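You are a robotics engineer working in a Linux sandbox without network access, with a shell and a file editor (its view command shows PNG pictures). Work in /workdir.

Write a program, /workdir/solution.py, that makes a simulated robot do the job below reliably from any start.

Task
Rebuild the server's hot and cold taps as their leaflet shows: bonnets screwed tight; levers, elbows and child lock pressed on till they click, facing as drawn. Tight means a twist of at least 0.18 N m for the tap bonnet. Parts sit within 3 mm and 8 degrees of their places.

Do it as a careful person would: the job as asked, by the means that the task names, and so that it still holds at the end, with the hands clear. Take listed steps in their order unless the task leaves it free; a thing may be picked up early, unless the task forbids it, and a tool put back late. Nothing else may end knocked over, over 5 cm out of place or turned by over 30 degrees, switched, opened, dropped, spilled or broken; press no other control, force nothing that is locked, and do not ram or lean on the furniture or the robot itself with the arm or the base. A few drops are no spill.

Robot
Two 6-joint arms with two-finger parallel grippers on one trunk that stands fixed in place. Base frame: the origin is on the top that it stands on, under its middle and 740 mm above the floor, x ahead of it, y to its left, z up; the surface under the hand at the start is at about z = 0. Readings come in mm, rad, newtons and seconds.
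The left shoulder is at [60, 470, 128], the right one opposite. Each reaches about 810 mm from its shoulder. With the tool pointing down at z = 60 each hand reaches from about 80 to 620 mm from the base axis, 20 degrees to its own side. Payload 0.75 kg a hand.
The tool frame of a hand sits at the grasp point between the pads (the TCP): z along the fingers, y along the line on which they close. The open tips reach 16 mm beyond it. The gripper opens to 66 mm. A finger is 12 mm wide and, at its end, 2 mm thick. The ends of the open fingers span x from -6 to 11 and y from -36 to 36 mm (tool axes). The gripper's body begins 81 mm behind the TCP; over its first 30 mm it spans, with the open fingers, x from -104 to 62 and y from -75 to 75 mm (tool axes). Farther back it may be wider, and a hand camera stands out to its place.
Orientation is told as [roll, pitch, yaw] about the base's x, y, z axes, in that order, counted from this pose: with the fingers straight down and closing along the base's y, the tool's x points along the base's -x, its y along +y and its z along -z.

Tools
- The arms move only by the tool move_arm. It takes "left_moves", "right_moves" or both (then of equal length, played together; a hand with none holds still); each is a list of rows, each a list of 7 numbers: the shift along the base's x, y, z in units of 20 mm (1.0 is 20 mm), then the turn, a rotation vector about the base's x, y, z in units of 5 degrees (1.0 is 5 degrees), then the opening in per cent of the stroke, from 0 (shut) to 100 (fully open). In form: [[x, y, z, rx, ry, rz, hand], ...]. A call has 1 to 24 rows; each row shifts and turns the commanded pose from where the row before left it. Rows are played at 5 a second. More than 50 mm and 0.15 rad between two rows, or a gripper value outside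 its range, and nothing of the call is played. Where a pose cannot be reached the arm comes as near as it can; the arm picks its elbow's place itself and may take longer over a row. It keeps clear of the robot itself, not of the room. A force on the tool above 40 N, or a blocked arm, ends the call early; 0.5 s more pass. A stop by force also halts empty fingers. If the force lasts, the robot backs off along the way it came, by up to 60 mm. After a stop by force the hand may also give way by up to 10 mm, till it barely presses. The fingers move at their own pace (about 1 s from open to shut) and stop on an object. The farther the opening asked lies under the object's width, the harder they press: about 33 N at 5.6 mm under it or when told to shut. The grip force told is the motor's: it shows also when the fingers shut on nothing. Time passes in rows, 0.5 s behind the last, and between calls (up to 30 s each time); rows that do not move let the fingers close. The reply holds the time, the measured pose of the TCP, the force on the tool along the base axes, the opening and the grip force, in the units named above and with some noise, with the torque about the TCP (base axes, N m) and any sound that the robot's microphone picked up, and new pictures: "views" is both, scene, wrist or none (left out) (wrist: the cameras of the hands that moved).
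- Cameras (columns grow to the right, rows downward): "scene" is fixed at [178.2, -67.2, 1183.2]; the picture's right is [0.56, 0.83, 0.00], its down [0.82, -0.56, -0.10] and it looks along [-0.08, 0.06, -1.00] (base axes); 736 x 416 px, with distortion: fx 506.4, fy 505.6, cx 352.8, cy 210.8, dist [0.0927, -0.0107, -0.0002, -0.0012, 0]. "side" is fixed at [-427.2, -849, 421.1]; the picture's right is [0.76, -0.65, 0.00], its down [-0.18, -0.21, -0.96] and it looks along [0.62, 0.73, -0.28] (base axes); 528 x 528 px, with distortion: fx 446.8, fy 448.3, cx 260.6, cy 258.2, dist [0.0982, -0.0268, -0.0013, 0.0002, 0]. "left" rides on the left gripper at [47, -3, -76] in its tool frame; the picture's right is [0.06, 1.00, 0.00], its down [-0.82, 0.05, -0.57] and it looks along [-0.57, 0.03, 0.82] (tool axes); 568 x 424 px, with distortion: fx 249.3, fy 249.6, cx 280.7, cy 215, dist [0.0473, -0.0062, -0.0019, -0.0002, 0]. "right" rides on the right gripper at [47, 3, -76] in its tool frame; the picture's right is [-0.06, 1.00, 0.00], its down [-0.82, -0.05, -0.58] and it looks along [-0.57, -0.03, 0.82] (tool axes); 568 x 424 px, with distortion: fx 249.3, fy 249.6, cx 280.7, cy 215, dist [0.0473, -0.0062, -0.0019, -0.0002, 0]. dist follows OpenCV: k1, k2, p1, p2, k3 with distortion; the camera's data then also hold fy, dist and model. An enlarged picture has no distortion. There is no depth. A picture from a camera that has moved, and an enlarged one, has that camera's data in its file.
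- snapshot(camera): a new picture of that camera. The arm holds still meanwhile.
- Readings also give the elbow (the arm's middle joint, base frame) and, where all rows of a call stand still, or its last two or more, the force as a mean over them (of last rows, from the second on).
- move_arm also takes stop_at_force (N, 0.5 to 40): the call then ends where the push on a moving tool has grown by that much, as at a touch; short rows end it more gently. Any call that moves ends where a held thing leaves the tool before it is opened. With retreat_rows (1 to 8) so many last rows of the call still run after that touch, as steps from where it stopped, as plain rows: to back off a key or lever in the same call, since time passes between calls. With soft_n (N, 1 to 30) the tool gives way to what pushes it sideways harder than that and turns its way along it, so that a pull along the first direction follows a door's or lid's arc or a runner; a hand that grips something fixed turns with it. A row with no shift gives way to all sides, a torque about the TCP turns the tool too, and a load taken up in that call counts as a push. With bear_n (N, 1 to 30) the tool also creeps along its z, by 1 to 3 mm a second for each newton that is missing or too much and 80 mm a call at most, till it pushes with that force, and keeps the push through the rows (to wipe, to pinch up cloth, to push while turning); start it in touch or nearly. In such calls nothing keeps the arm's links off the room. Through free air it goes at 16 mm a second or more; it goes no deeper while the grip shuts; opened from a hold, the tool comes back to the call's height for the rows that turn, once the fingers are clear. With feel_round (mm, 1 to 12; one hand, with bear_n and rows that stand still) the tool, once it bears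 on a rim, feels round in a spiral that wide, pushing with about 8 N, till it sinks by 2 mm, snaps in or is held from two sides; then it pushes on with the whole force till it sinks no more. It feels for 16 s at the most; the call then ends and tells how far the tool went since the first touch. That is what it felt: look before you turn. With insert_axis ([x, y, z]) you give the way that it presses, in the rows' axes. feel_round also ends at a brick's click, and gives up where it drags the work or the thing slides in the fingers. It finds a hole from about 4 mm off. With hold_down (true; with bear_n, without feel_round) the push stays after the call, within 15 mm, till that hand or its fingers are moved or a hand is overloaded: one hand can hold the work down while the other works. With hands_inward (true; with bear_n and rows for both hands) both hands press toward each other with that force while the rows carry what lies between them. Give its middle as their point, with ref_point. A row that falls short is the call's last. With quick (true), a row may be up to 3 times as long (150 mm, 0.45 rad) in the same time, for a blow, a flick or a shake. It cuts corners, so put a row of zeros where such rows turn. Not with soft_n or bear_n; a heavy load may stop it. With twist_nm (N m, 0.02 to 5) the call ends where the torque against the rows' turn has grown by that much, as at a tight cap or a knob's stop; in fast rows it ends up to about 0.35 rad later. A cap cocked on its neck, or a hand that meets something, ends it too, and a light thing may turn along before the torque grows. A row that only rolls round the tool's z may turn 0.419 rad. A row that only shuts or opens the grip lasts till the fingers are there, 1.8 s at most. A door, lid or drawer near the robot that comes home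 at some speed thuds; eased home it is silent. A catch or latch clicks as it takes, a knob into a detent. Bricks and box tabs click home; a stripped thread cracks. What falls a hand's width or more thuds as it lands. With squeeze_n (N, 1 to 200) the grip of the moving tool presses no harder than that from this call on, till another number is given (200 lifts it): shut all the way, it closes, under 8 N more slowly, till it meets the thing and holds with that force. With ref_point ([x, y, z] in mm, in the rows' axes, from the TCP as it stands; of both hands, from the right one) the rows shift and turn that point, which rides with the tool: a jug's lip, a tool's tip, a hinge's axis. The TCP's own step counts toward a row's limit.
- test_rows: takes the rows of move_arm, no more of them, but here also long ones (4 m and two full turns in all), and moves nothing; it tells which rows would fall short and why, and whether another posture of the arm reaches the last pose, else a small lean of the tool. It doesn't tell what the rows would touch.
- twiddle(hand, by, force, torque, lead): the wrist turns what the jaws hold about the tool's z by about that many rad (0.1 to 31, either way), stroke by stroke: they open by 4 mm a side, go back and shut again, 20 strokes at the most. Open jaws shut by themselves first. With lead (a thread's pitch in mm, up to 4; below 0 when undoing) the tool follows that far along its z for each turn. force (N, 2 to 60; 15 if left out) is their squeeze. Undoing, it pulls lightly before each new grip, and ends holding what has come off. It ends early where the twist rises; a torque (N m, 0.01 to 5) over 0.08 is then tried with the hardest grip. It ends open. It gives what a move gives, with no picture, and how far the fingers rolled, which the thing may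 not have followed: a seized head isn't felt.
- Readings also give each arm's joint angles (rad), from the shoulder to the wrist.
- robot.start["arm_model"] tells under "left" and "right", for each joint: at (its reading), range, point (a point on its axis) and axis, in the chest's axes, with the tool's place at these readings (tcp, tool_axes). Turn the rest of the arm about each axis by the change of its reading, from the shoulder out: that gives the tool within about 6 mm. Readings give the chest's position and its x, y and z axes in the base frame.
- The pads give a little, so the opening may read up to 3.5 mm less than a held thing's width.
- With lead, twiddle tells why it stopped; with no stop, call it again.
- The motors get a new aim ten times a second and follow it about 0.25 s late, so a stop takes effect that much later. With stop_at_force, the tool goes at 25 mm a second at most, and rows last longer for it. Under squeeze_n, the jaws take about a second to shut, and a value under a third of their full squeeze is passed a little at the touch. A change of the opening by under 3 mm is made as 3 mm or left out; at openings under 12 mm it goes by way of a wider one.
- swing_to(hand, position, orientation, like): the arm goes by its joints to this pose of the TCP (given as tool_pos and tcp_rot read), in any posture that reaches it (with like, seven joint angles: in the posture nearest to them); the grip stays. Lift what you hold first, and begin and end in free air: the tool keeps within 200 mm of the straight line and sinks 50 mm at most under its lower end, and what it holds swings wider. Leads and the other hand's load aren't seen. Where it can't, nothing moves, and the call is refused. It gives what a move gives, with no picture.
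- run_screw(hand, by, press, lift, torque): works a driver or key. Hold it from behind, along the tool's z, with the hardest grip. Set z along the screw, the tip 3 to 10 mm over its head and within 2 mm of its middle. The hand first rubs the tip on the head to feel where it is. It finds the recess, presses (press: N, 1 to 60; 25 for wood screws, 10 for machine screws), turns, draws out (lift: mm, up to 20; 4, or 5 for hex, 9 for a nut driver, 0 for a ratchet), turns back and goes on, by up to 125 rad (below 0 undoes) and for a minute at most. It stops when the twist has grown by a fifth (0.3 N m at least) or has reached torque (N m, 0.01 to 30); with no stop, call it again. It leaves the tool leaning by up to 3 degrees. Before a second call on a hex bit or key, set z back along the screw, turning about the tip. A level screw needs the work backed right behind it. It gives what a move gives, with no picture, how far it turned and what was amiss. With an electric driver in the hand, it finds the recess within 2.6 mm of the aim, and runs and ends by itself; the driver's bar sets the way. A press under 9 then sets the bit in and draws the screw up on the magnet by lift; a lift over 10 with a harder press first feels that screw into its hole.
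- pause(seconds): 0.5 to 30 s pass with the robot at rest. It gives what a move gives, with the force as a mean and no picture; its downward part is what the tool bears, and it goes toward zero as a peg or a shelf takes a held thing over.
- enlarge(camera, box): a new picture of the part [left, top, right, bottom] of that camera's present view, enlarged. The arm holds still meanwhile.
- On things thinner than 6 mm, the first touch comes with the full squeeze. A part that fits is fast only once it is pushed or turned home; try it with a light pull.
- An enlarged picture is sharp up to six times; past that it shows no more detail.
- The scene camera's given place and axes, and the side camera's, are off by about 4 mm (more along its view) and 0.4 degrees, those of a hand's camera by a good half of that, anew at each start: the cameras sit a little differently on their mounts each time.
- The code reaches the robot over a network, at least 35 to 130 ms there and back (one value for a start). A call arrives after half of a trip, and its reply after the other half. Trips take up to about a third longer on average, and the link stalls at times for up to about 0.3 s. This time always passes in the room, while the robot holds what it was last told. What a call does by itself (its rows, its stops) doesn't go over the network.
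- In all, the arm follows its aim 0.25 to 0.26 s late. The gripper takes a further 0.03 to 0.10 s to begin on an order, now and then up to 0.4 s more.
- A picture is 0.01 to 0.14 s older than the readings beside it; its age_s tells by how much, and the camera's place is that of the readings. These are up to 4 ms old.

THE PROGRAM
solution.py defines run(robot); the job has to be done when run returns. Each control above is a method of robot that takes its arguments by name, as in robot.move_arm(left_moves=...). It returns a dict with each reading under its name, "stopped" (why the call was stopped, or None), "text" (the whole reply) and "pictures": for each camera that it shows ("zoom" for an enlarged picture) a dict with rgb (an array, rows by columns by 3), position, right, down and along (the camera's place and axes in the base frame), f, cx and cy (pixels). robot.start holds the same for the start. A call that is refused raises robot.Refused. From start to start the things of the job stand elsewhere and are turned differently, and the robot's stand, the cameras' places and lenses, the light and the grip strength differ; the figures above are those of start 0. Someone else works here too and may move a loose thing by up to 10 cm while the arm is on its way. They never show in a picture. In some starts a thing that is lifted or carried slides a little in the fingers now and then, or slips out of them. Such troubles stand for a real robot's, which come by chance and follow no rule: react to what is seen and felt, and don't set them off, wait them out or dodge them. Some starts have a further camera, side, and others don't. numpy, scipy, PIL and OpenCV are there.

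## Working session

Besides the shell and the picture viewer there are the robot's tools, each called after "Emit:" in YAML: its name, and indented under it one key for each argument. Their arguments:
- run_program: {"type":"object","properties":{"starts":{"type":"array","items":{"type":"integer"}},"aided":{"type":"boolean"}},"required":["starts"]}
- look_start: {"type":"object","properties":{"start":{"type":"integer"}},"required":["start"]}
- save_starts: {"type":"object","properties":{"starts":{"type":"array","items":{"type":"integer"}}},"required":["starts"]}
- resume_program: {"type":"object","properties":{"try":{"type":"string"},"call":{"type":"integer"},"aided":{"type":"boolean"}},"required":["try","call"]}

Start 0 reads:
time: 0.0
left_tool_pos: [273.5, 408.0, 290.1]
left_tcp_rot: [0.004, 0.007, 0.0]
left_ft_force: [0.1, -0.5, 0.7]
left_torque: [0.03, 0.05, 0.0]
left_width: 65.9
left_gripper_force: 0.0
left_joint angles: [0.284, -0.424, 0.0, 1.78, -0.002, 1.794, 0.283]
left_elbow: [-6.8, 489.0, 426.0]
right_tool_pos: [395.8, -469.8, 204.4]
right_tcp_rot: [0.0, 0.011, 0.003]
right_ft_force: [0.1, -0.1, 0.1]
right_torque: [-0.04, 0.0, -0.01]
right_width: 65.9
right_gripper_force: 0.1
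right_joint angles: [0.0, -0.068, 0.0, 1.73, 0.0, 1.491, -0.003]
right_elbow: [98.9, -470.0, 430.9]
chest position: [0.1, 0.0, 128.0]
chest axes: [[1.0, 0.0, 0.0], [0.0, 1.0, 0.0], [0.0, 0.0, 1.0]]
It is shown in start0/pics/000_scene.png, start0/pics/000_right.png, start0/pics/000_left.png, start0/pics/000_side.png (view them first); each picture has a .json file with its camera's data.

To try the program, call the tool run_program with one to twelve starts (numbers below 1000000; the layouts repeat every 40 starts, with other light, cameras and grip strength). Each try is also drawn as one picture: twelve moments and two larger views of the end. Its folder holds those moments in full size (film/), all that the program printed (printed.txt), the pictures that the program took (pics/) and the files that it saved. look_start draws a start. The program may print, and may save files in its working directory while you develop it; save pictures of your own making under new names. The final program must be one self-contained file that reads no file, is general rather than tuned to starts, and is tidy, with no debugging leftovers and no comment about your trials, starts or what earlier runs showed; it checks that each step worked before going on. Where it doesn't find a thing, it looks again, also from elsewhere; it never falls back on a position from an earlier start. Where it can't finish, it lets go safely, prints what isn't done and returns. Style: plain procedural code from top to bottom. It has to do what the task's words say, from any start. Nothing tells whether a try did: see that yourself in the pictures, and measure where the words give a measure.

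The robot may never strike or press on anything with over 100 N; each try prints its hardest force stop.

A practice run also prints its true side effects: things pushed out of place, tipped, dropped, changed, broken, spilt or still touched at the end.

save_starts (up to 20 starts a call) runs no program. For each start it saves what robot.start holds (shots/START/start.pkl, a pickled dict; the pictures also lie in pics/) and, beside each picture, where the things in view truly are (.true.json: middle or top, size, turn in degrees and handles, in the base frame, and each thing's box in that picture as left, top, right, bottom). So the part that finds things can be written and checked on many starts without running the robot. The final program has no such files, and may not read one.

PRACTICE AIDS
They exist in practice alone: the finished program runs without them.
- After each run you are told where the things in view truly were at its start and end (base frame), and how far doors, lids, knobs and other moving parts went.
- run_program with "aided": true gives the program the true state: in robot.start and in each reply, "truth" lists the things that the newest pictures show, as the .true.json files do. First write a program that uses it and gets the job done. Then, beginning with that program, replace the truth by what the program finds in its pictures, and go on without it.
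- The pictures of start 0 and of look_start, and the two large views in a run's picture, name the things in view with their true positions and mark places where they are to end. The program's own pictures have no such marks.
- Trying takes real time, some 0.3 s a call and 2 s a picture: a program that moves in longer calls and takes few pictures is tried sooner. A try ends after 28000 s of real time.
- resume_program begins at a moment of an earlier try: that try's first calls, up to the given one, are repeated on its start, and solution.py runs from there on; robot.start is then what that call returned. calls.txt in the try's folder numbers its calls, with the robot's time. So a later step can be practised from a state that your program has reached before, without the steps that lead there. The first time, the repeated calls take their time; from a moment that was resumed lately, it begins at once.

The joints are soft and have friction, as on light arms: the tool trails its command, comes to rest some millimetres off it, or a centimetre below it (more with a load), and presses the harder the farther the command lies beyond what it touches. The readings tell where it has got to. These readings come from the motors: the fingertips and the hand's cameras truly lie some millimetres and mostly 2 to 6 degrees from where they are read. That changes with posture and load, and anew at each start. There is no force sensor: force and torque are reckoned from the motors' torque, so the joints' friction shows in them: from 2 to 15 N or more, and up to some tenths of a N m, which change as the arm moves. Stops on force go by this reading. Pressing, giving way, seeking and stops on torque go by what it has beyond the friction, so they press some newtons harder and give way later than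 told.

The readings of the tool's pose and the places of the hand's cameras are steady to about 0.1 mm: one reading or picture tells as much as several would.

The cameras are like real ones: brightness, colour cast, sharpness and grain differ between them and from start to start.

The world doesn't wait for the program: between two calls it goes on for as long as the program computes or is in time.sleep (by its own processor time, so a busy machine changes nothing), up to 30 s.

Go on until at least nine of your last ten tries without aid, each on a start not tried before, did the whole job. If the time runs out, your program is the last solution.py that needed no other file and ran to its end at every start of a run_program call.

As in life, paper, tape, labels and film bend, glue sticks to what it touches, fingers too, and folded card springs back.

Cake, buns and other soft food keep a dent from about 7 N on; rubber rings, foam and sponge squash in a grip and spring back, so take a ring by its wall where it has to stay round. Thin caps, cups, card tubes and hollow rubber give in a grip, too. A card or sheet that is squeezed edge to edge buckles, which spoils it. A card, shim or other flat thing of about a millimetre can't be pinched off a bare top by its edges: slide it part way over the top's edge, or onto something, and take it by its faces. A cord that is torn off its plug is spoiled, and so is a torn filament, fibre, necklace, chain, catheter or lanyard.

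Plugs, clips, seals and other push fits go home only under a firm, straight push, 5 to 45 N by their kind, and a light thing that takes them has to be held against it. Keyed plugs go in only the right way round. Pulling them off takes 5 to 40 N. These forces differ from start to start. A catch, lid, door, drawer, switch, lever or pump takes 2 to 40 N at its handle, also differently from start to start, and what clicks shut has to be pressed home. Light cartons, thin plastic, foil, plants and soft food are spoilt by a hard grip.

```bash
cd /workdir; ls -laR . | head -50; cat start0/pics/*.json; nproc; free -g; python3 -V; pip list 2>/dev/null
```

```text
.:
total 16
drwxr-xr-x  4 agent agent 4096 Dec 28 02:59 .
drwxr-xr-x 22 root  root  4096 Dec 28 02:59 ..
drwxr-xr-x  2 agent agent 4096 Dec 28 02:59 pics
drwxr-xr-x  3 agent agent 4096 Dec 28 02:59 start0

./pics:
total 8
drwxr-xr-x 2 agent agent 4096 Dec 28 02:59 .
drwxr-xr-x 4 agent agent 4096 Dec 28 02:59 ..

./start0:
total 12
drwxr-xr-x 3 agent agent 4096 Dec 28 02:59 .
drwxr-xr-x 4 agent agent 4096 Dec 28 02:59 ..
drwxr-xr-x 2 agent agent 4096 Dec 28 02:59 pics

./start0/pics:
total 1584
drwxr-xr-x 2 agent agent   4096 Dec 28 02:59 .
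drwxr-xr-x 3 agent agent   4096 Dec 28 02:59 ..
-rw-r--r-- 1 agent agent    275 Jan  1  1970 000_left.json
-rw-r--r-- 1 agent agent 373297 Jan  1  1970 000_left.png
-rw-r--r-- 1 agent agent    278 Jan  1  1970 000_right.json
-rw-r--r-- 1 agent agent 265732 Jan  1  1970 000_right.png
-rw-r--r-- 1 agent agent    275 Jan  1  1970 000_scene.json
-rw-r--r-- 1 agent agent 507794 Jan  1  1970 000_scene.png
-rw-r--r-- 1 agent agent    276 Jan  1  1970 000_side.json
-rw-r--r-- 1 agent agent 442498 Jan  1  1970 000_side.png
{"position": [227.0, 405.5, 366.7], "right": [-0.0594, 0.9983, 0.0042], "down": [0.8211, 0.0464, 0.5689], "along": [0.5677, 0.0372, -0.8224], "f": 249.3, "cx": 280.7, "cy": 215.0, "fy": 249.6, "dist": [0.0473, -0.0062, -0.0019, -0.0002, 0], "model": "radial", "age_s": 0.086}{"position": [349.3, -467.7, 281.2], "right": [0.0575, 0.9983, -0.0001], "down": [0.8227, -0.0473, 0.5665], "along": [0.5656, -0.0326, -0.8241], "f": 249.3, "cx": 280.7, "cy": 215.0, "fy": 249.6, "dist": [0.0473, -0.0062, -0.0019, -0.0002, 0], "model": "radial", "age_s": 0.086}{"position": [178.2, -67.2, 1183.2], "right": [0.5614, 0.8275, 0.0], "down": [0.8235, -0.5587, -0.0987], "along": [-0.0817, 0.0554, -0.9951], "f": 506.4, "cx": 352.8, "cy": 210.8, "fy": 505.6, "dist": [0.0927, -0.0107, -0.0002, -0.0012, 0], "model": "radial", "age_s": 0.104}{"position": [-427.2, -849.0, 421.1], "right": [0.7626, -0.6468, 0.0], "down": [-0.1813, -0.2137, -0.9599], "along": [0.6209, 0.7321, -0.2803], "f": 446.8, "cx": 260.6, "cy": 258.2, "fy": 448.3, "dist": [0.0982, -0.0268, -0.0013, 0.0002, 0], "model": "radial", "age_s": 0.083}2
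               total        used        free      shared  buff/cache   available
Mem:               3           0           3           0           0           3
Swap:              0           0           0
Python 3.13.15
```

View /workdir/start0/pics/000_scene.png

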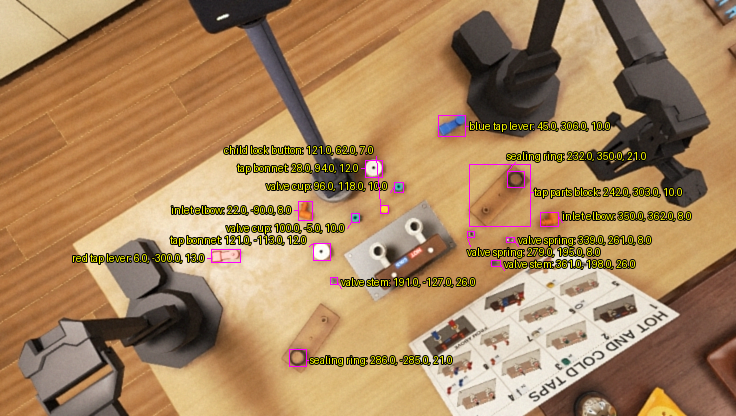

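View /workdir/start0/pics/000_right.png

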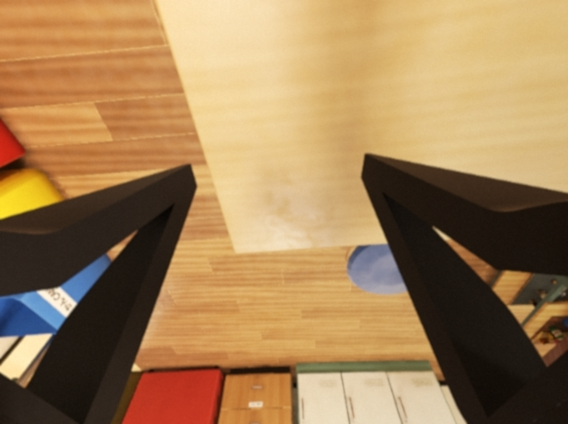

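View /workdir/start0/pics/000_left.png

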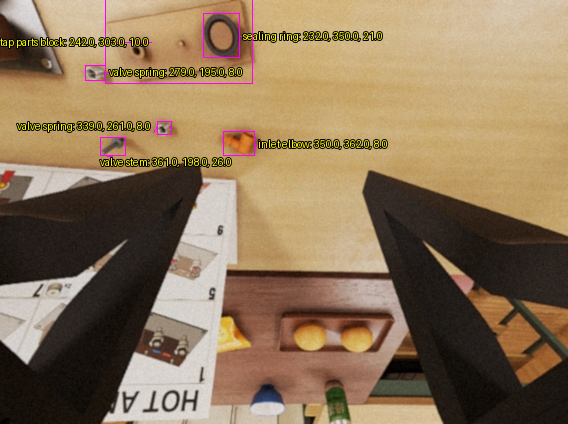

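View /workdir/start0/pics/000_side.png

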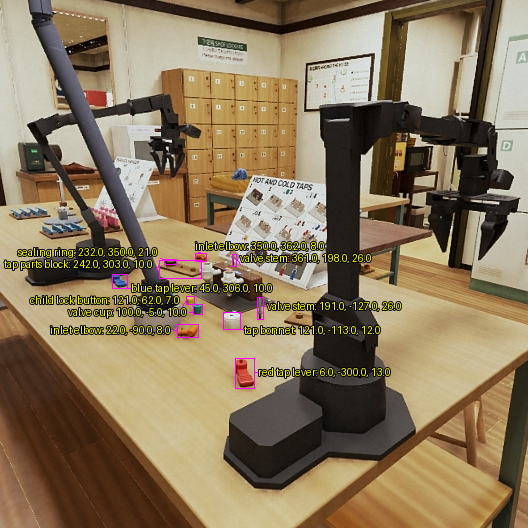

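Emit:
save_starts:
  starts: [0,1,2,3,4,5,6,7,8,9,10,11,12,13,14,15,16,17,18,19]

```text
shots/0: start.pkl, pics/000_scene.true.json, pics/000_right.true.json, pics/000_left.true.json, pics/000_side.true.json
shots/1: start.pkl, pics/000_scene.true.json, pics/000_right.true.json, pics/000_left.true.json, pics/000_side.true.json
shots/2: start.pkl, pics/000_scene.true.json, pics/000_right.true.json, pics/000_left.true.json, pics/000_side.true.json
shots/3: start.pkl, pics/000_scene.true.json, pics/000_right.true.json, pics/000_left.true.json, pics/000_side.true.json
shots/4: start.pkl, pics/000_scene.true.json, pics/000_right.true.json, pics/000_left.true.json, pics/000_side.true.json
shots/5: start.pkl, pics/000_scene.true.json, pics/000_right.true.json, pics/000_left.true.json, pics/000_side.true.json
shots/6: start.pkl, pics/000_scene.true.json, pics/000_right.true.json, pics/000_left.true.json, pics/000_side.true.json
shots/7: start.pkl, pics/000_scene.true.json, pics/000_right.true.json, pics/000_left.true.json, pics/000_side.true.json
shots/8: start.pkl, pics/000_scene.true.json, pics/000_right.true.json, pics/000_left.true.json, pics/000_side.true.json
shots/9: start.pkl, pics/000_scene.true.json, pics/000_right.true.json, pics/000_left.true.json, pics/000_side.true.json
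shots/10: start.pkl, pics/000_scene.true.json, pics/000_right.true.json, pics/000_left.true.json, pics/000_side.true.json
shots/11: start.pkl, pics/000_scene.true.json, pics/000_right.true.json, pics/000_left.true.json, pics/000_side.true.json
shots/12: start.pkl, pics/000_scene.true.json, pics/000_right.true.json, pics/000_left.true.json, pics/000_side.true.json
shots/13: start.pkl, pics/000_scene.true.json, pics/000_right.true.json, pics/000_left.true.json, pics/000_side.true.json
shots/14: start.pkl, pics/000_scene.true.json, pics/000_right.true.json, pics/000_left.true.json, pics/000_side.true.json
shots/15: start.pkl, pics/000_scene.true.json, pics/000_right.true.json, pics/000_left.true.json, pics/000_side.true.json
shots/16: start.pkl, pics/000_scene.true.json, pics/000_right.true.json, pics/000_left.true.json, pics/000_side.true.json
shots/17: start.pkl, pics/000_scene.true.json, pics/000_right.true.json, pics/000_left.true.json, pics/000_side.true.json
shots/18: start.pkl, pics/000_scene.true.json, pics/000_right.true.json, pics/000_left.true.json, pics/000_side.true.json
shots/19: start.pkl, pics/000_scene.true.json, pics/000_right.true.json, pics/000_left.true.json, pics/000_side.true.json
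```

```bash
cd /workdir; ls -R shots | head -40; ls pics | head; python3 -c "
import numpy, scipy, cv2, PIL; print(numpy.__version__, scipy.__version__, cv2.__version__, PIL.__version__)"; python3 -c "import matplotlib" ; python3 -c "import torch"; python3 -c "import sklearn"; python3 -c "import numba"; which gcc g++ cc
```

```text
shots:
0
1
10
11
12
13
14
15
16
17
18
19
2
3
4
5
6
7
8
9

shots/0:
pics
start.pkl

shots/0/pics:
000_left.json
000_left.png
000_left.true.json
000_right.json
000_right.png
000_right.true.json
000_scene.json
000_scene.png
000_scene.true.json
000_side.json
000_side.png
000_side.true.json

2.3.5 1.16.1 4.12.0 12.3.0Traceback (most recent call last):
  File "<string>", line 1, in <module>
    import matplotlib
ModuleNotFoundError: No module named 'matplotlib'
Traceback (most recent call last):
  File "<string>", line 1, in <module>
    import torch
ModuleNotFoundError: No module named 'torch'
Traceback (most recent call last):
  File "<string>", line 1, in <module>
    import sklearn
ModuleNotFoundError: No module named 'sklearn'
Traceback (most recent call last):
  File "<string>", line 1, in <module>
    import numba
ModuleNotFoundError: No module named 'numba'
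which: no gcc in (/usr/local/sbin:/usr/local/bin:/usr/sbin:/usr/bin:/sbin:/bin)
which: no g++ in (/usr/local/sbin:/usr/local/bin:/usr/sbin:/usr/bin:/sbin:/bin)
which: no cc in (/usr/local/sbin:/usr/local/bin:/usr/sbin:/usr/bin:/sbin:/bin)
```

Emit:
save_starts:
  starts: [20,21,22,23,24,25,26,27,28,29,30,31,32,33,34,35,36,37,38,39]

```text
shots/20: start.pkl, pics/000_scene.true.json, pics/000_right.true.json, pics/000_left.true.json, pics/000_side.true.json
shots/21: start.pkl, pics/000_scene.true.json, pics/000_right.true.json, pics/000_left.true.json, pics/000_side.true.json
shots/22: start.pkl, pics/000_scene.true.json, pics/000_right.true.json, pics/000_left.true.json, pics/000_side.true.json
shots/23: start.pkl, pics/000_scene.true.json, pics/000_right.true.json, pics/000_left.true.json, pics/000_side.true.json
shots/24: start.pkl, pics/000_scene.true.json, pics/000_right.true.json, pics/000_left.true.json, pics/000_side.true.json
shots/25: start.pkl, pics/000_scene.true.json, pics/000_right.true.json, pics/000_left.true.json, pics/000_side.true.json
shots/26: start.pkl, pics/000_scene.true.json, pics/000_right.true.json, pics/000_left.true.json, pics/000_side.true.json
shots/27: start.pkl, pics/000_scene.true.json, pics/000_right.true.json, pics/000_left.true.json, pics/000_side.true.json
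shots/28: start.pkl, pics/000_scene.true.json, pics/000_right.true.json, pics/000_left.true.json, pics/000_side.true.json
shots/29: start.pkl, pics/000_scene.true.json, pics/000_right.true.json, pics/000_left.true.json, pics/000_side.true.json
shots/30: start.pkl, pics/000_scene.true.json, pics/000_right.true.json, pics/000_left.true.json, pics/000_side.true.json
shots/31: start.pkl, pics/000_scene.true.json, pics/000_right.true.json, pics/000_left.true.json, pics/000_side.true.json
shots/32: start.pkl, pics/000_scene.true.json, pics/000_right.true.json, pics/000_left.true.json, pics/000_side.true.json
shots/33: start.pkl, pics/000_scene.true.json, pics/000_right.true.json, pics/000_left.true.json, pics/000_side.true.json
shots/34: start.pkl, pics/000_scene.true.json, pics/000_right.true.json, pics/000_left.true.json, pics/000_side.true.json
shots/35: start.pkl, pics/000_scene.true.json, pics/000_right.true.json, pics/000_left.true.json, pics/000_side.true.json
shots/36: start.pkl, pics/000_scene.true.json, pics/000_right.true.json, pics/000_left.true.json, pics/000_side.true.json
shots/37: start.pkl, pics/000_scene.true.json, pics/000_right.true.json, pics/000_left.true.json, pics/000_side.true.json
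shots/38: start.pkl, pics/000_scene.true.json, pics/000_right.true.json, pics/000_left.true.json, pics/000_side.true.json
shots/39: start.pkl, pics/000_scene.true.json, pics/000_right.true.json, pics/000_left.true.json, pics/000_side.true.json
```

```bash
cd /workdir; cat shots/0/pics/000_scene.true.json; echo; cat shots/0/pics/000_left.true.json; echo; python3 -c "
import pickle, numpy as np
d=pickle.load(open('shots/0/start.pkl','rb'))
def show(d,ind=0):
    for k,v in d.items():
        if isinstance(v,dict):
            print(' '*ind+str(k)+':'); show(v,ind+2)
        elif isinstance(v,np.ndarray) and v.size>30: print(' '*ind+str(k),v.shape,v.dtype)
        else: print(' '*ind+str(k),repr(v))
show(d)
"
```

```text
{"time_s": 0.0, "things": [{"name": "valve cup", "centre": [96.0, 118.0, 10.0], "size": [20.0, 20.0, 20.0], "yaw": -171.0, "tilt": 0, "foot_top_z": [0.0, 20.0], "box": [394, 182, 403, 192]}, {"name": "valve stem", "centre": [361.0, 198.0, 26.0], "size": [14.0, 14.0, 52.0], "yaw": 149.0, "tilt": 0, "foot_top_z": [0.0, 52.0], "box": [491, 260, 500, 266]}, {"name": "valve spring", "centre": [339.0, 261.0, 8.0], "size": [14.0, 14.0, 16.0], "yaw": 134.0, "tilt": 0, "foot_top_z": [0.0, 16.0], "box": [506, 237, 514, 242]}, {"name": "sealing ring", "centre": [232.0, 350.0, 21.0], "size": [37.0, 37.0, 5.0], "yaw": -78.0, "tilt": 0, "foot_top_z": [18.0, 23.0], "box": [507, 171, 524, 187]}, {"name": "valve cup", "centre": [100.0, -5.0, 10.0], "size": [20.0, 20.0, 20.0], "yaw": 144.0, "tilt": 0, "foot_top_z": [0.0, 20.0], "box": [351, 213, 359, 222]}, {"name": "valve stem", "centre": [191.0, -127.0, 26.0], "size": [14.0, 14.0, 52.0], "yaw": -122.0, "tilt": 0, "foot_top_z": [0.0, 52.0], "box": [330, 277, 337, 284]}, {"name": "valve spring", "centre": [279.0, 195.0, 8.0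], "size": [14.0, 14.0, 16.0], "yaw": -139.0, "tilt": 0, "foot_top_z": [0.0, 16.0], "box": [467, 231, 474, 237]}, {"name": "sealing ring", "centre": [286.0, -285.0, 21.0], "size": [37.0, 37.0, 5.0], "yaw": -69.0, "tilt": 0, "foot_top_z": [18.0, 23.0], "box": [289, 349, 306, 366]}, {"name": "tap bonnet", "centre": [28.0, 94.0, 12.0], "size": [37.0, 37.0, 23.0], "yaw": 93.0, "tilt": 0, "foot_top_z": [0.0, 23.0], "box": [365, 160, 382, 177]}, {"name": "red tap lever", "centre": [6.0, -300.0, 13.0], "size": [26.0, 63.0, 26.0], "yaw": -27.0, "tilt": 0, "foot_top_z": [0.0, 26.0], "box": [211, 249, 240, 262]}, {"name": "inlet elbow", "centre": [350.0, 362.0, 8.0], "size": [18.0, 38.0, 28.0], "yaw": -113.0, "tilt": 90, "foot_top_z": [-3.0, 19.0], "box": [540, 212, 558, 226]}, {"name": "tap bonnet", "centre": [121.0, -113.0, 12.0], "size": [37.0, 37.0, 23.0], "yaw": -75.0, "tilt": 0, "foot_top_z": [0.0, 23.0], "box": [313, 243, 330, 260]}, {"name": "blue tap lever", "centre": [45.0, 306.0, 10.0], "size": [26.0, 63.0, 19.0], "yaw": -4.0, "tilt": 0, "foot_top_z": [0.0, 19.0], "box": [438, 115, 465, 136]}, {"name": "inlet elbow", "centre": [22.0, -90.0, 8.0], "size": [18.0, 38.0, 28.0], "yaw": 131.0, "tilt": 90, "foot_top_z": [-3.0, 19.0], "box": [298, 201, 312, 220]}, {"name": "child lock button", "centre": [121.0, 62.0, 7.0], "size": [18.0, 18.0, 14.0], "yaw": 55.0, "tilt": 0, "foot_top_z": [0.0, 14.0], "box": [380, 205, 388, 213]}, {"name": "tap parts block", "centre": [242.0, 303.0, 10.0], "size": [150.0, 56.0, 20.0], "yaw": -78.0, "tilt": 0, "foot_top_z": [0.0, 21.0], "box": [469, 164, 530, 226]}]}
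{"time_s": 0.0, "things": [{"name": "valve cup", "centre": [96.0, 118.0, 10.0], "size": [20.0, 20.0, 20.0], "yaw": -171.0, "tilt": 0, "foot_top_z": [0.0, 20.0]}, {"name": "valve stem", "centre": [361.0, 198.0, 26.0], "size": [14.0, 14.0, 52.0], "yaw": 149.0, "tilt": 0, "foot_top_z": [0.0, 52.0], "box": [100, 137, 125, 155]}, {"name": "valve spring", "centre": [339.0, 261.0, 8.0], "size": [14.0, 14.0, 16.0], "yaw": 134.0, "tilt": 0, "foot_top_z": [0.0, 16.0], "box": [157, 121, 171, 134]}, {"name": "sealing ring", "centre": [232.0, 350.0, 21.0], "size": [37.0, 37.0, 5.0], "yaw": -78.0, "tilt": 0, "foot_top_z": [18.0, 23.0], "box": [203, 13, 239, 57]}, {"name": "valve cup", "centre": [100.0, -5.0, 10.0], "size": [20.0, 20.0, 20.0], "yaw": 144.0, "tilt": 0, "foot_top_z": [0.0, 20.0]}, {"name": "valve stem", "centre": [191.0, -127.0, 26.0], "size": [14.0, 14.0, 52.0], "yaw": -122.0, "tilt": 0, "foot_top_z": [0.0, 52.0]}, {"name": "valve spring", "centre": [279.0, 195.0, 8.0], "size": [14.0, 14.0, 16.0], "yaw": -139.0, "tilt": 0, "foot_top_z": [0.0, 16.0], "box": [85, 65, 105, 80]}, {"name": "sealing ring", "centre": [286.0, -285.0, 21.0], "size": [37.0, 37.0, 5.0], "yaw": -69.0, "tilt": 0, "foot_top_z": [18.0, 23.0]}, {"name": "tap bonnet", "centre": [28.0, 94.0, 12.0], "size": [37.0, 37.0, 23.0], "yaw": 93.0, "tilt": 0, "foot_top_z": [0.0, 23.0]}, {"name": "red tap lever", "centre": [6.0, -300.0, 13.0], "size": [26.0, 63.0, 26.0], "yaw": -27.0, "tilt": 0, "foot_top_z": [0.0, 26.0]}, {"name": "inlet elbow", "centre": [350.0, 362.0, 8.0], "size": [18.0, 38.0, 28.0], "yaw": -113.0, "tilt": 90, "foot_top_z": [-3.0, 19.0], "box": [223, 131, 254, 155]}, {"name": "tap bonnet", "centre": [121.0, -113.0, 12.0], "size": [37.0, 37.0, 23.0], "yaw": -75.0, "tilt": 0, "foot_top_z": [0.0,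 23.0]}, {"name": "blue tap lever", "centre": [45.0, 306.0, 10.0], "size": [26.0, 63.0, 19.0], "yaw": -4.0, "tilt": 0, "foot_top_z": [0.0, 19.0]}, {"name": "inlet elbow", "centre": [22.0, -90.0, 8.0], "size": [18.0, 38.0, 28.0], "yaw": 131.0, "tilt": 90, "foot_top_z": [-3.0, 19.0]}, {"name": "child lock button", "centre": [121.0, 62.0, 7.0], "size": [18.0, 18.0, 14.0], "yaw": 55.0, "tilt": 0, "foot_top_z": [0.0, 14.0]}, {"name": "tap parts block", "centre": [242.0, 303.0, 10.0], "size": [150.0, 56.0, 20.0], "yaw": -78.0, "tilt": 0, "foot_top_z": [0.0, 21.0], "box": [105, -4, 252, 83]}]}
stopped None
text 'time: 0.0\nleft_tool_pos: [273.5, 408.0, 290.1]\nleft_tcp_rot: [0.004, 0.007, 0.0]\nleft_ft_force: [0.1, -0.5, 0.7]\nleft_torque: [0.03, 0.05, 0.0]\nleft_width: 65.9\nleft_gripper_force: 0.0\nleft_joint angles: [0.284, -0.424, 0.0, 1.78, -0.002, 1.794, 0.283]\nleft_elbow: [-6.8, 489.0, 426.0]\nright_tool_pos: [395.8, -469.8, 204.4]\nright_tcp_rot: [0.0, 0.011, 0.003]\nright_ft_force: [0.1, -0.1, 0.1]\nright_torque: [-0.04, 0.0, -0.01]\nright_width: 65.9\nright_gripper_force: 0.1\nright_joint angles: [0.0, -0.068, 0.0, 1.73, 0.0, 1.491, -0.003]\nright_elbow: [98.9, -470.0, 430.9]\nchest position: [0.1, 0.0, 128.0]\nchest axes: [[1.0, 0.0, 0.0], [0.0, 1.0, 0.0], [0.0, 0.0, 1.0]]'
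time 0.0
left_tool_pos [273.5, 408.0, 290.1]
left_tcp_rot [0.004, 0.007, 0.0]
left_ft_force [0.1, -0.5, 0.7]
left_torque [0.03, 0.05, 0.0]
left_width 65.9
left_gripper_force 0.0
left_joint angles [0.284, -0.424, 0.0, 1.78, -0.002, 1.794, 0.283]
left_elbow [-6.8, 489.0, 426.0]
right_tool_pos [395.8, -469.8, 204.4]
right_tcp_rot [0.0, 0.011, 0.003]
right_ft_force [0.1, -0.1, 0.1]
right_torque [-0.04, 0.0, -0.01]
right_width 65.9
right_gripper_force 0.1
right_joint angles [0.0, -0.068, 0.0, 1.73, 0.0, 1.491, -0.003]
right_elbow [98.9, -470.0, 430.9]
chest position [0.1, 0.0, 128.0]
chest axes [[1.0, 0.0, 0.0], [0.0, 1.0, 0.0], [0.0, 0.0, 1.0]]
pictures:
  scene:
    position array([ 178.2,  -67.2, 1183.2])
    right array([0.5614, 0.8275, 0.    ])
    down array([ 0.8235, -0.5587, -0.0987])
    along array([-0.0817,  0.0554, -0.9951])
    f 506.4
    cx 352.8
    cy 210.8
    fy 505.6
    dist array([ 0.0927, -0.0107, -0.0002, -0.0012,  0.    ])
    model 'radial'
    age_s 0.104
    rgb (416, 736, 3) uint8
  right:
    position array([ 349.3, -467.7,  281.2])
    right array([ 5.750e-02,  9.983e-01, -1.000e-04])
    down array([ 0.8227, -0.0473,  0.5665])
    along array([ 0.5656, -0.0326, -0.8241])
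    f 249.3
    cx 280.7
    cy 215.0
    fy 249.6
    dist array([ 0.0473, -0.0062, -0.0019, -0.0002,  0.    ])
    model 'radial'
    age_s 0.086
    rgb (424, 568, 3) uint8
  left:
    position array([227. , 405.5, 366.7])
    right array([-0.0594,  0.9983,  0.0042])
    down array([0.8211, 0.0464, 0.5689])
    along array([ 0.5677,  0.0372, -0.8224])
    f 249.3
    cx 280.7
    cy 215.0
    fy 249.6
    dist array([ 0.0473, -0.0062, -0.0019, -0.0002,  0.    ])
    model 'radial'
    age_s 0.086
    rgb (424, 568, 3) uint8
  side:
    position array([-427.2, -849. ,  421.1])
    right array([ 0.7626, -0.6468,  0.    ])
    down array([-0.1813, -0.2137, -0.9599])
    along array([ 0.6209,  0.7321, -0.2803])
    f 446.8
    cx 260.6
    cy 258.2
    fy 448.3
    dist array([ 0.0982, -0.0268, -0.0013,  0.0002,  0.    ])
    model 'radial'
    age_s 0.083
    rgb (528, 528, 3) uint8
arm_model:
  left:
    at [0.28397, -0.42464, 0.0, 1.78093, -0.0014, 1.79367, 0.28362]
    range [[-3.05433, 3.05433], [-1.81514, 1.22173], [0.0, 0.0], [0.03491, 3.10669], [-3.05433, 3.05433], [-1.8326, 2.19911], [-3.05433, 3.05433]]
    point [[60.0, 470.0, -48.0], [60.0, 470.0, 0.0], [60.0, 470.0, 0.0], [-6.5, 489.4, 297.9], [181.1, 434.7, 340.5], [274.9, 407.3, 361.8], [274.0, 407.7, 257.0]]
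    axis [[0.0, 0.0, -1.0], [0.2801, 0.96, 0.0], [0.0, 0.0, 0.0], [0.2801, 0.96, 0.0], [-0.938, 0.2737, -0.2128], [0.2799, 0.96, 0.0013], [0.0078, -0.0036, 1.0]]
    slides [False, False, False, False, False, False, False]
    tcp [273.4, 408.0, 162.0]
    tool_axes [[-1.0, -0.0008, 0.007], [-0.0008, 1.0, 0.0036], [-0.007, 0.0036, -1.0]]
  right:
    at [0.00017, -0.06772, 0.0, 1.72927, 0.0, 1.49069, -0.00401]
    range [[-3.05433, 3.05433], [-1.81514, 1.22173], [0.0, 0.0], [0.03491, 3.10669], [-3.05433, 3.05433], [-1.8326, 2.19911], [-3.05433, 3.05433]]
    point [[60.0, -470.0, -48.0], [60.0, -470.0, 0.0], [60.0, -470.0, 0.0], [99.1, -470.0, 303.4], [298.3, -469.9, 285.3], [397.9, -469.9, 276.2], [396.8, -469.9, 171.5]]
    axis [[0.0, 0.0, 1.0], [-0.0002, 1.0, 0.0], [0.0, 0.0, 0.0], [-0.0002, 1.0, 0.0], [0.9959, 0.0002, -0.0906], [-0.0002, 1.0, 0.0], [-0.0106, 0.0, -0.9999]]
    slides [False, False, False, False, False, False, False]
    tcp [395.8, -469.9, 76.5]
    tool_axes [[-0.9999, -0.0035, 0.0098], [-0.0035, 1.0, 0.0001], [-0.0098, 0.0, -1.0]]
```

```bash
cd /workdir; mkdir -p tmp; cat > mont.py <<'E'
import sys, cv2, numpy as np
def montage(files, out, cols=3, scale=1.0, labels=None):
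    ims=[]
    for i,f in enumerate(files):
        im=cv2.imread(f) if isinstance(f,str) else f
        if scale!=1: im=cv2.resize(im,None,fx=scale,fy=scale,interpolation=cv2.INTER_AREA if scale<1 else cv2.INTER_CUBIC)
        im=im.copy()
        if labels: cv2.putText(im,str(labels[i]),(4,16),cv2.FONT_HERSHEY_SIMPLEX,0.55,(0,0,0),3); cv2.putText(im,str(labels[i]),(4,16),cv2.FONT_HERSHEY_SIMPLEX,0.55,(0,255,255),1)
        ims.append(im)
    h=max(i.shape[0] for i in ims); w=max(i.shape[1] for i in ims)
    rows=(len(ims)+cols-1)//cols
    M=np.zeros((rows*h,cols*w,3),np.uint8)
    for k,im in enumerate(ims):
        r,c=divmod(k,cols); M[r*h:r*h+im.shape[0],c*w:c*w+im.shape[1]]=im
    cv2.imwrite(out,M)
E
python3 -c "
from mont import *
for b in range(4):
    montage([f'shots/{i}/pics/000_scene.png' for i in range(b*10,b*10+10)],f'tmp/m{b}.png',3,0.85,list(range(b*10,b*10+10)))
"
```

```text
(no output)
```

View /workdir/tmp/m0.png

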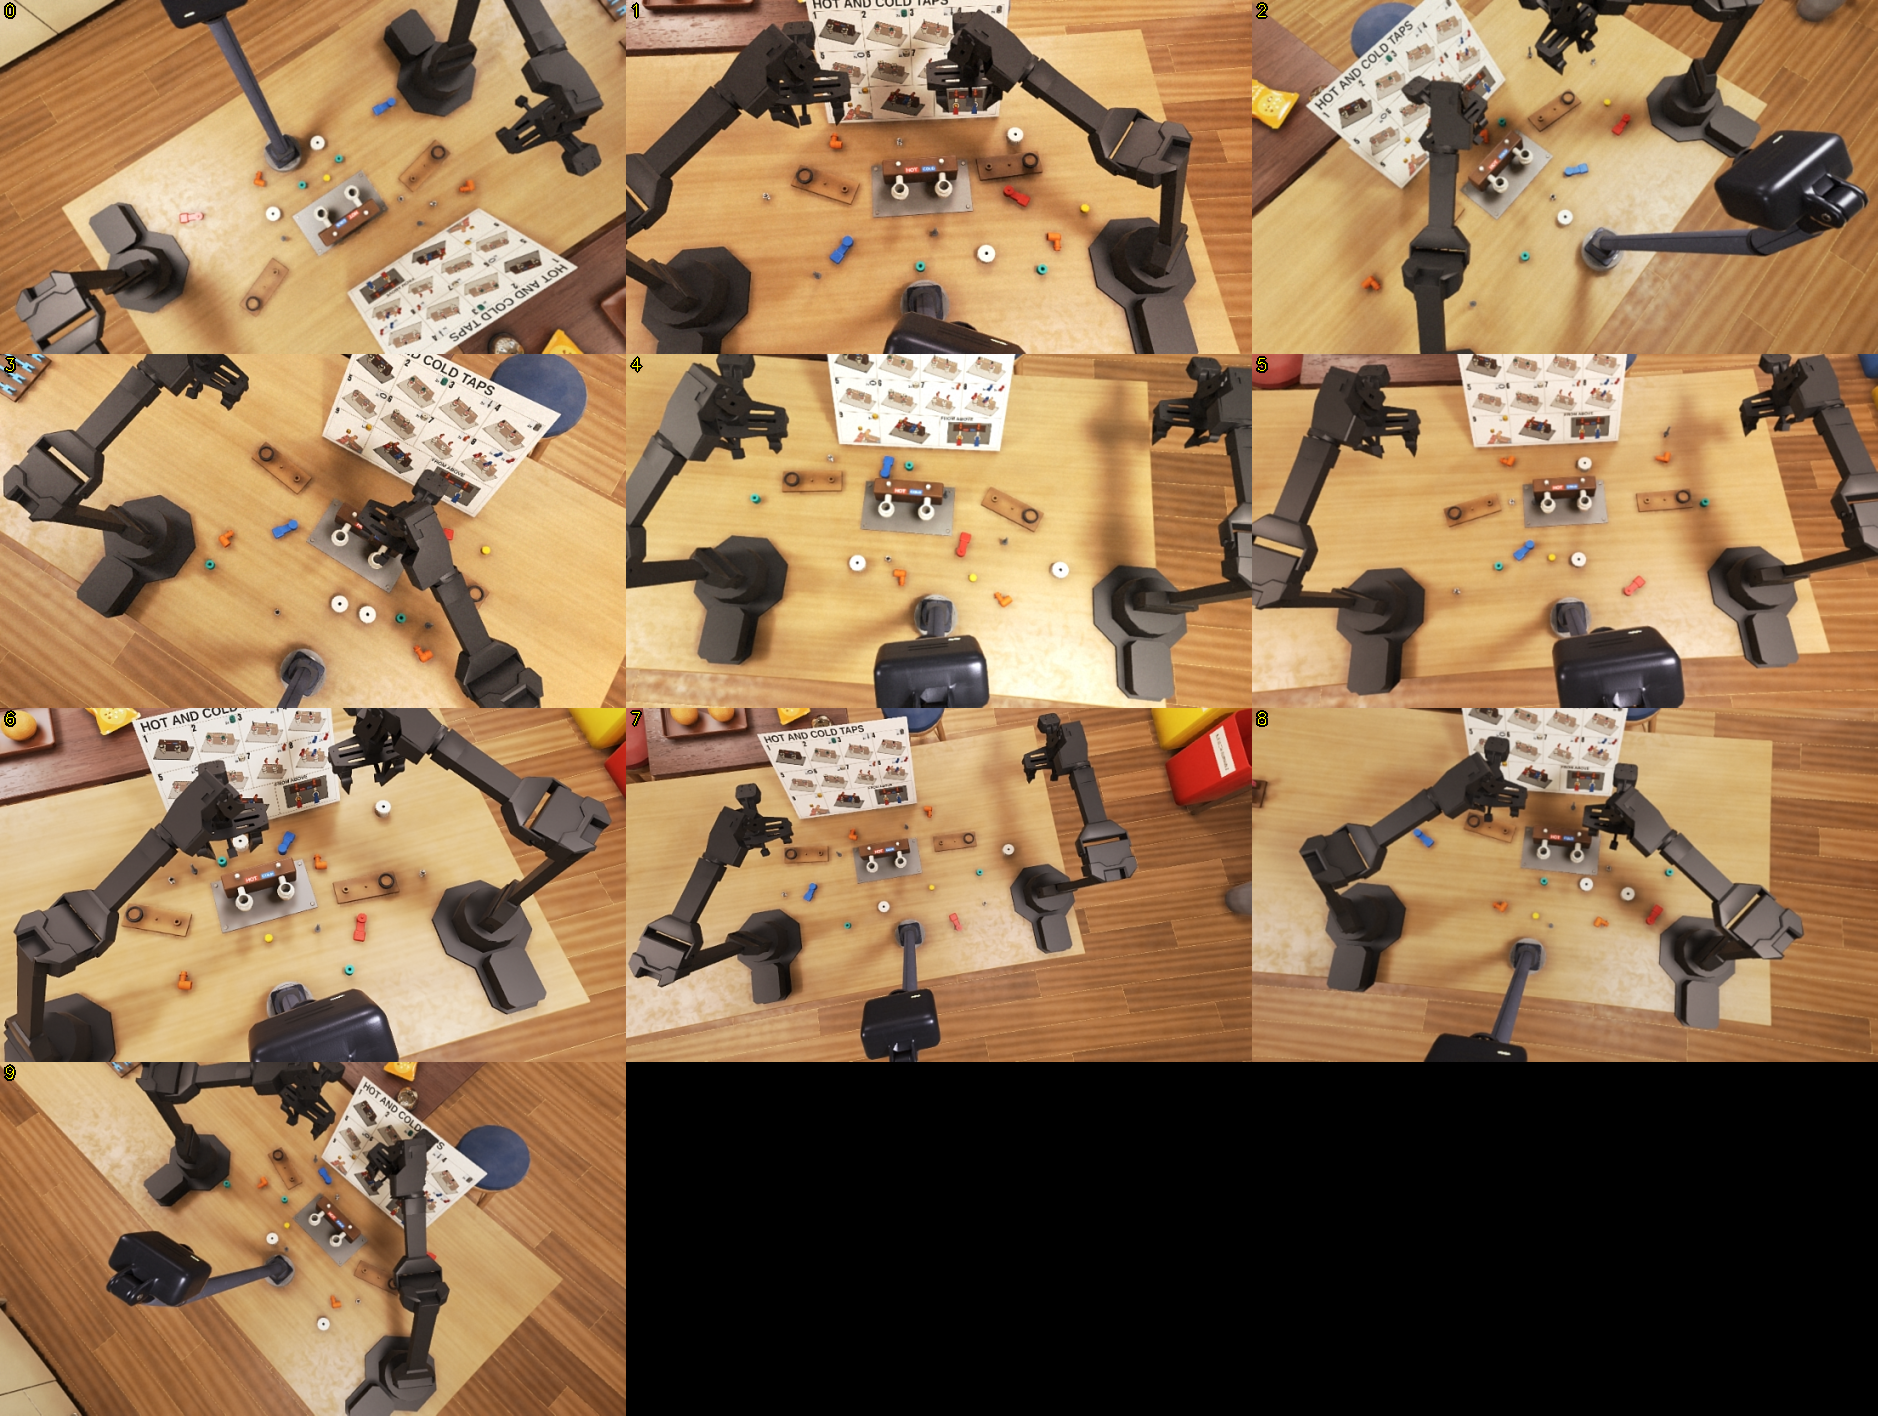

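```bash
cd /workdir; cat > solution.py <<'E'
import numpy as np, pickle
def run(robot):
    print(robot.start.keys())
    print(robot.start.get('truth'))
    r=robot.enlarge(camera='side', box=[215,170,385,300])
    print(r['text']); print({k:(v if k!='rgb' else v.shape) for k,v in r['pictures']['zoom'].items()})
    r=robot.enlarge(camera='side', box=[235,180,310,240])
    r=robot.enlarge(camera='side', box=[295,180,370,240])
    r=robot.enlarge(camera='side', box=[215,215,300,285])
    r=robot.enlarge(camera='side', box=[275,220,360,295])
    r=robot.enlarge(camera='side', box=[160,250,280,340])
    r=robot.enlarge(camera='scene', box=[400,240,690,416])
    r=robot.enlarge(camera='scene', box=[335,195,465,305])
E
```

```text
(no output)
```

Emit:
run_program:
  starts: [0]
  aided: true

```text
start 0: the program ran to its end; ended at 1 s after 8 calls; force stops 0; side effects: none; picture: runs/003_start0/film.png
truly, at the start (base frame, mm): valve cup middle [96.0, 118.0, 10.0], turned -171.0 degrees; valve stem middle [361.0, 198.0, 26.0], turned 149.0 degrees; valve spring middle [339.0, 261.0, 8.0], turned 134.0 degrees; sealing ring middle [232.0, 350.0, 21.0], turned -78.0 degrees; valve cup middle [100.0, -5.0, 10.0], turned 144.0 degrees; valve stem middle [191.0, -127.0, 26.0], turned -122.0 degrees; valve spring middle [279.0, 195.0, 8.0], turned -139.0 degrees; sealing ring middle [286.0, -285.0, 21.0], turned -69.0 degrees; tap bonnet middle [28.0, 94.0, 12.0], turned 93.0 degrees; red tap lever middle [6.0, -300.0, 13.0], turned -27.0 degrees; inlet elbow middle [350.0, 362.0, 8.0], turned -113.0 degrees; tap bonnet middle [121.0, -113.0, 12.0], turned -75.0 degrees; blue tap lever middle [45.0, 306.0, 10.0], turned -4.0 degrees; inlet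 elbow middle [22.0, -90.0, 8.0], turned 131.0 degrees; child lock button middle [121.0, 62.0, 7.0], turned 55.0 degrees; tap parts block middle [242.0, 303.0, 10.0], turned -78.0 degrees
truly, at the end (base frame, mm): valve cup middle [96.0, 118.0, 10.0], turned -171.0 degrees; valve stem middle [361.0, 198.0, 26.0], turned 149.0 degrees; valve spring middle [339.0, 261.0, 8.0], turned 134.0 degrees; sealing ring middle [232.0, 350.0, 21.0], turned -78.0 degrees; valve cup middle [100.0, -5.0, 10.0], turned 144.0 degrees; valve stem middle [191.0, -127.0, 26.0], turned -122.0 degrees; valve spring middle [279.0, 195.0, 8.0], turned -139.0 degrees; sealing ring middle [286.0, -285.0, 21.0], turned -69.0 degrees; tap bonnet middle [28.0, 94.0, 12.0], turned 93.0 degrees; red tap lever middle [6.0, -300.0, 13.0], turned -27.0 degrees; inlet elbow middle [350.0, 362.0, 8.0], turned -113.0 degrees; tap bonnet middle [121.0, -113.0, 12.0], turned -75.0 degrees; blue tap lever middle [45.0, 306.0, 10.0], turned -4.0 degrees; inlet elbow middle [22.0, -90.0, 8.0], turned 131.0 degrees; child lock button middle [121.0, 62.0, 7.0], turned 55.0 degrees; tap parts block middle [242.0, 303.0, 10.0], turned -78.0 degrees
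name': 'valve cup', 'centre': [96.0, 118.0, 10.0], 'size': [20.0, 20.0, 20.0], 'yaw': -171.0, 'tilt': 0, 'foot_top_z': [0.0, 20.0]}, {'name': 'valve stem', 'centre': [361.0, 198.0, 26.0], 'size': [14.0, 14.0, 52.0], 'yaw': 149.0, 'tilt': 0, 'foot_top_z': [0.0, 52.0]}, {'name': 'valve spring', 'centre': [339.0, 261.0, 8.0], 'size': [14.0, 14.0, 16.0], 'yaw': 134.0, 'tilt': 0, 'foot_top_z': [0.0, 16.0]}, {'name': 'sealing ring', 'centre': [232.0, 350.0, 21.0], 'size': [37.0, 37.0, 5.0], 'yaw': -78.0, 'tilt': 0, 'foot_top_z': [18.0, 23.0]}, {'name': 'valve cup', 'centre': [100.0, -5.0, 10.0], 'size': [20.0, 20.0, 20.0], 'yaw': 144.0, 'tilt': 0, 'foot_top_z': [0.0, 20.0]}, {'name': 'valve stem', 'centre': [191.0, -127.0, 26.0], 'size': [14.0, 14.0, 52.0], 'yaw': -122.0, 'tilt': 0, 'foot_top_z': [0.0, 52.0]}, {'name': 'valve spring', 'centre': [279.0, 195.0, 8.0], 'size': [14.0, 14.0, 16.0], 'yaw': -139.0, 'tilt': 0, 'foot_top_z': [0.0, 16.0]}, {'name': 'sealing ring', 'centre': [286.0, -285.0, 21.0], 'size': [37.0, 37.0, 5.0], 'yaw': -69.0, 'tilt': 0, 'foot_top_z': [18.0, 23.0]}, {'name': 'tap bonnet', 'centre': [28.0, 94.0, 12.0], 'size': [37.0, 37.0, 23.0], 'yaw': 93.0, 'tilt': 0, 'foot_top_z': [0.0, 23.0]}, {'name': 'red tap lever', 'centre': [6.0, -300.0, 13.0], 'size': [26.0, 63.0, 26.0], 'yaw': -27.0, 'tilt': 0, 'foot_top_z': [0.0, 26.0]}, {'name': 'inlet elbow', 'centre': [350.0, 362.0, 8.0], 'size': [18.0, 38.0, 28.0], 'yaw': -113.0, 'tilt': 90, 'foot_top_z': [-3.0, 19.0]}, {'name': 'tap bonnet', 'centre': [121.0, -113.0, 12.0], 'size': [37.0, 37.0, 23.0], 'yaw': -75.0, 'tilt': 0, 'foot_top_z': [0.0, 23.0]}, {'name': 'blue tap lever', 'centre': [45.0, 306.0, 10.0], 'size': [26.0, 63.0, 19.0], 'yaw': -4.0, 'tilt': 0, 'foot_top_z': [0.0, 19.0]}, {'name': 'inlet elbow',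 'centre': [22.0, -90.0, 8.0], 'size': [18.0, 38.0, 28.0], 'yaw': 131.0, 'tilt': 90, 'foot_top_z': [-3.0, 19.0]}, {'name': 'child lock button', 'centre': [121.0, 62.0, 7.0], 'size': [18.0, 18.0, 14.0], 'yaw': 55.0, 'tilt': 0, 'foot_top_z': [0.0, 14.0]}, {'name': 'tap parts block', 'centre': [242.0, 303.0, 10.0], 'size': [150.0, 56.0, 20.0], 'yaw': -78.0, 'tilt': 0, 'foot_top_z': [0.0, 21.0]}]
3.13 times; it has an f, cx and cy of its own
{'position': array([-427.2, -849. ,  421.1]), 'right': array([ 0.7626, -0.6468,  0.    ]), 'down': array([-0.1813, -0.2137, -0.9599]), 'along': array([ 0.6209,  0.7321, -0.2803]), 'f': 1396.5, 'cx': 142.2, 'cy': 335.5, 'age_s': 0.083, 'rgb': (528, 528, 3)}
```

```bash
cd /workdir; ls -R runs | head -60; cat runs/003_start0/calls.txt; python3 -c "
from mont import *
import glob
f=sorted(glob.glob('runs/003_start0/pics/*zoom*.png')); print(f)
montage(f[:6],'tmp/a.png',3)"
```

```text
runs:
003_start0

runs/003_start0:
calls.txt
film
film.png
pics
printed.txt
solution.py

runs/003_start0/film:
00_0s.png
01_0s.png
02_0s.png
03_0s.png
04_0s.png
05_0s.png
06_1s.png
07_1s.png
08_1s.png
09_1s.png
10_1s.png
11_1s.png

runs/003_start0/pics:
000_left.json
000_left.png
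000_right.json
000_right.png
000_scene.json
000_scene.png
000_side.json
000_side.png
001_zoom.json
001_zoom.png
002_zoom.json
002_zoom.png
003_zoom.json
003_zoom.png
004_zoom.json
004_zoom.png
005_zoom.json
005_zoom.png
006_zoom.json
006_zoom.png
007_zoom.json
007_zoom.png
008_zoom.json
008_zoom.png
1 0.1 s enlarge
2 0.2 s enlarge
3 0.4 s enlarge
4 0.5 s enlarge
5 0.7 s enlarge
6 0.8 s enlarge
7 0.9 s enlarge
8 1.0 s enlarge
['runs/003_start0/pics/001_zoom.png', 'runs/003_start0/pics/002_zoom.png', 'runs/003_start0/pics/003_zoom.png', 'runs/003_start0/pics/004_zoom.png', 'runs/003_start0/pics/005_zoom.png', 'runs/003_start0/pics/006_zoom.png', 'runs/003_start0/pics/007_zoom.png', 'runs/003_start0/pics/008_zoom.png']
```

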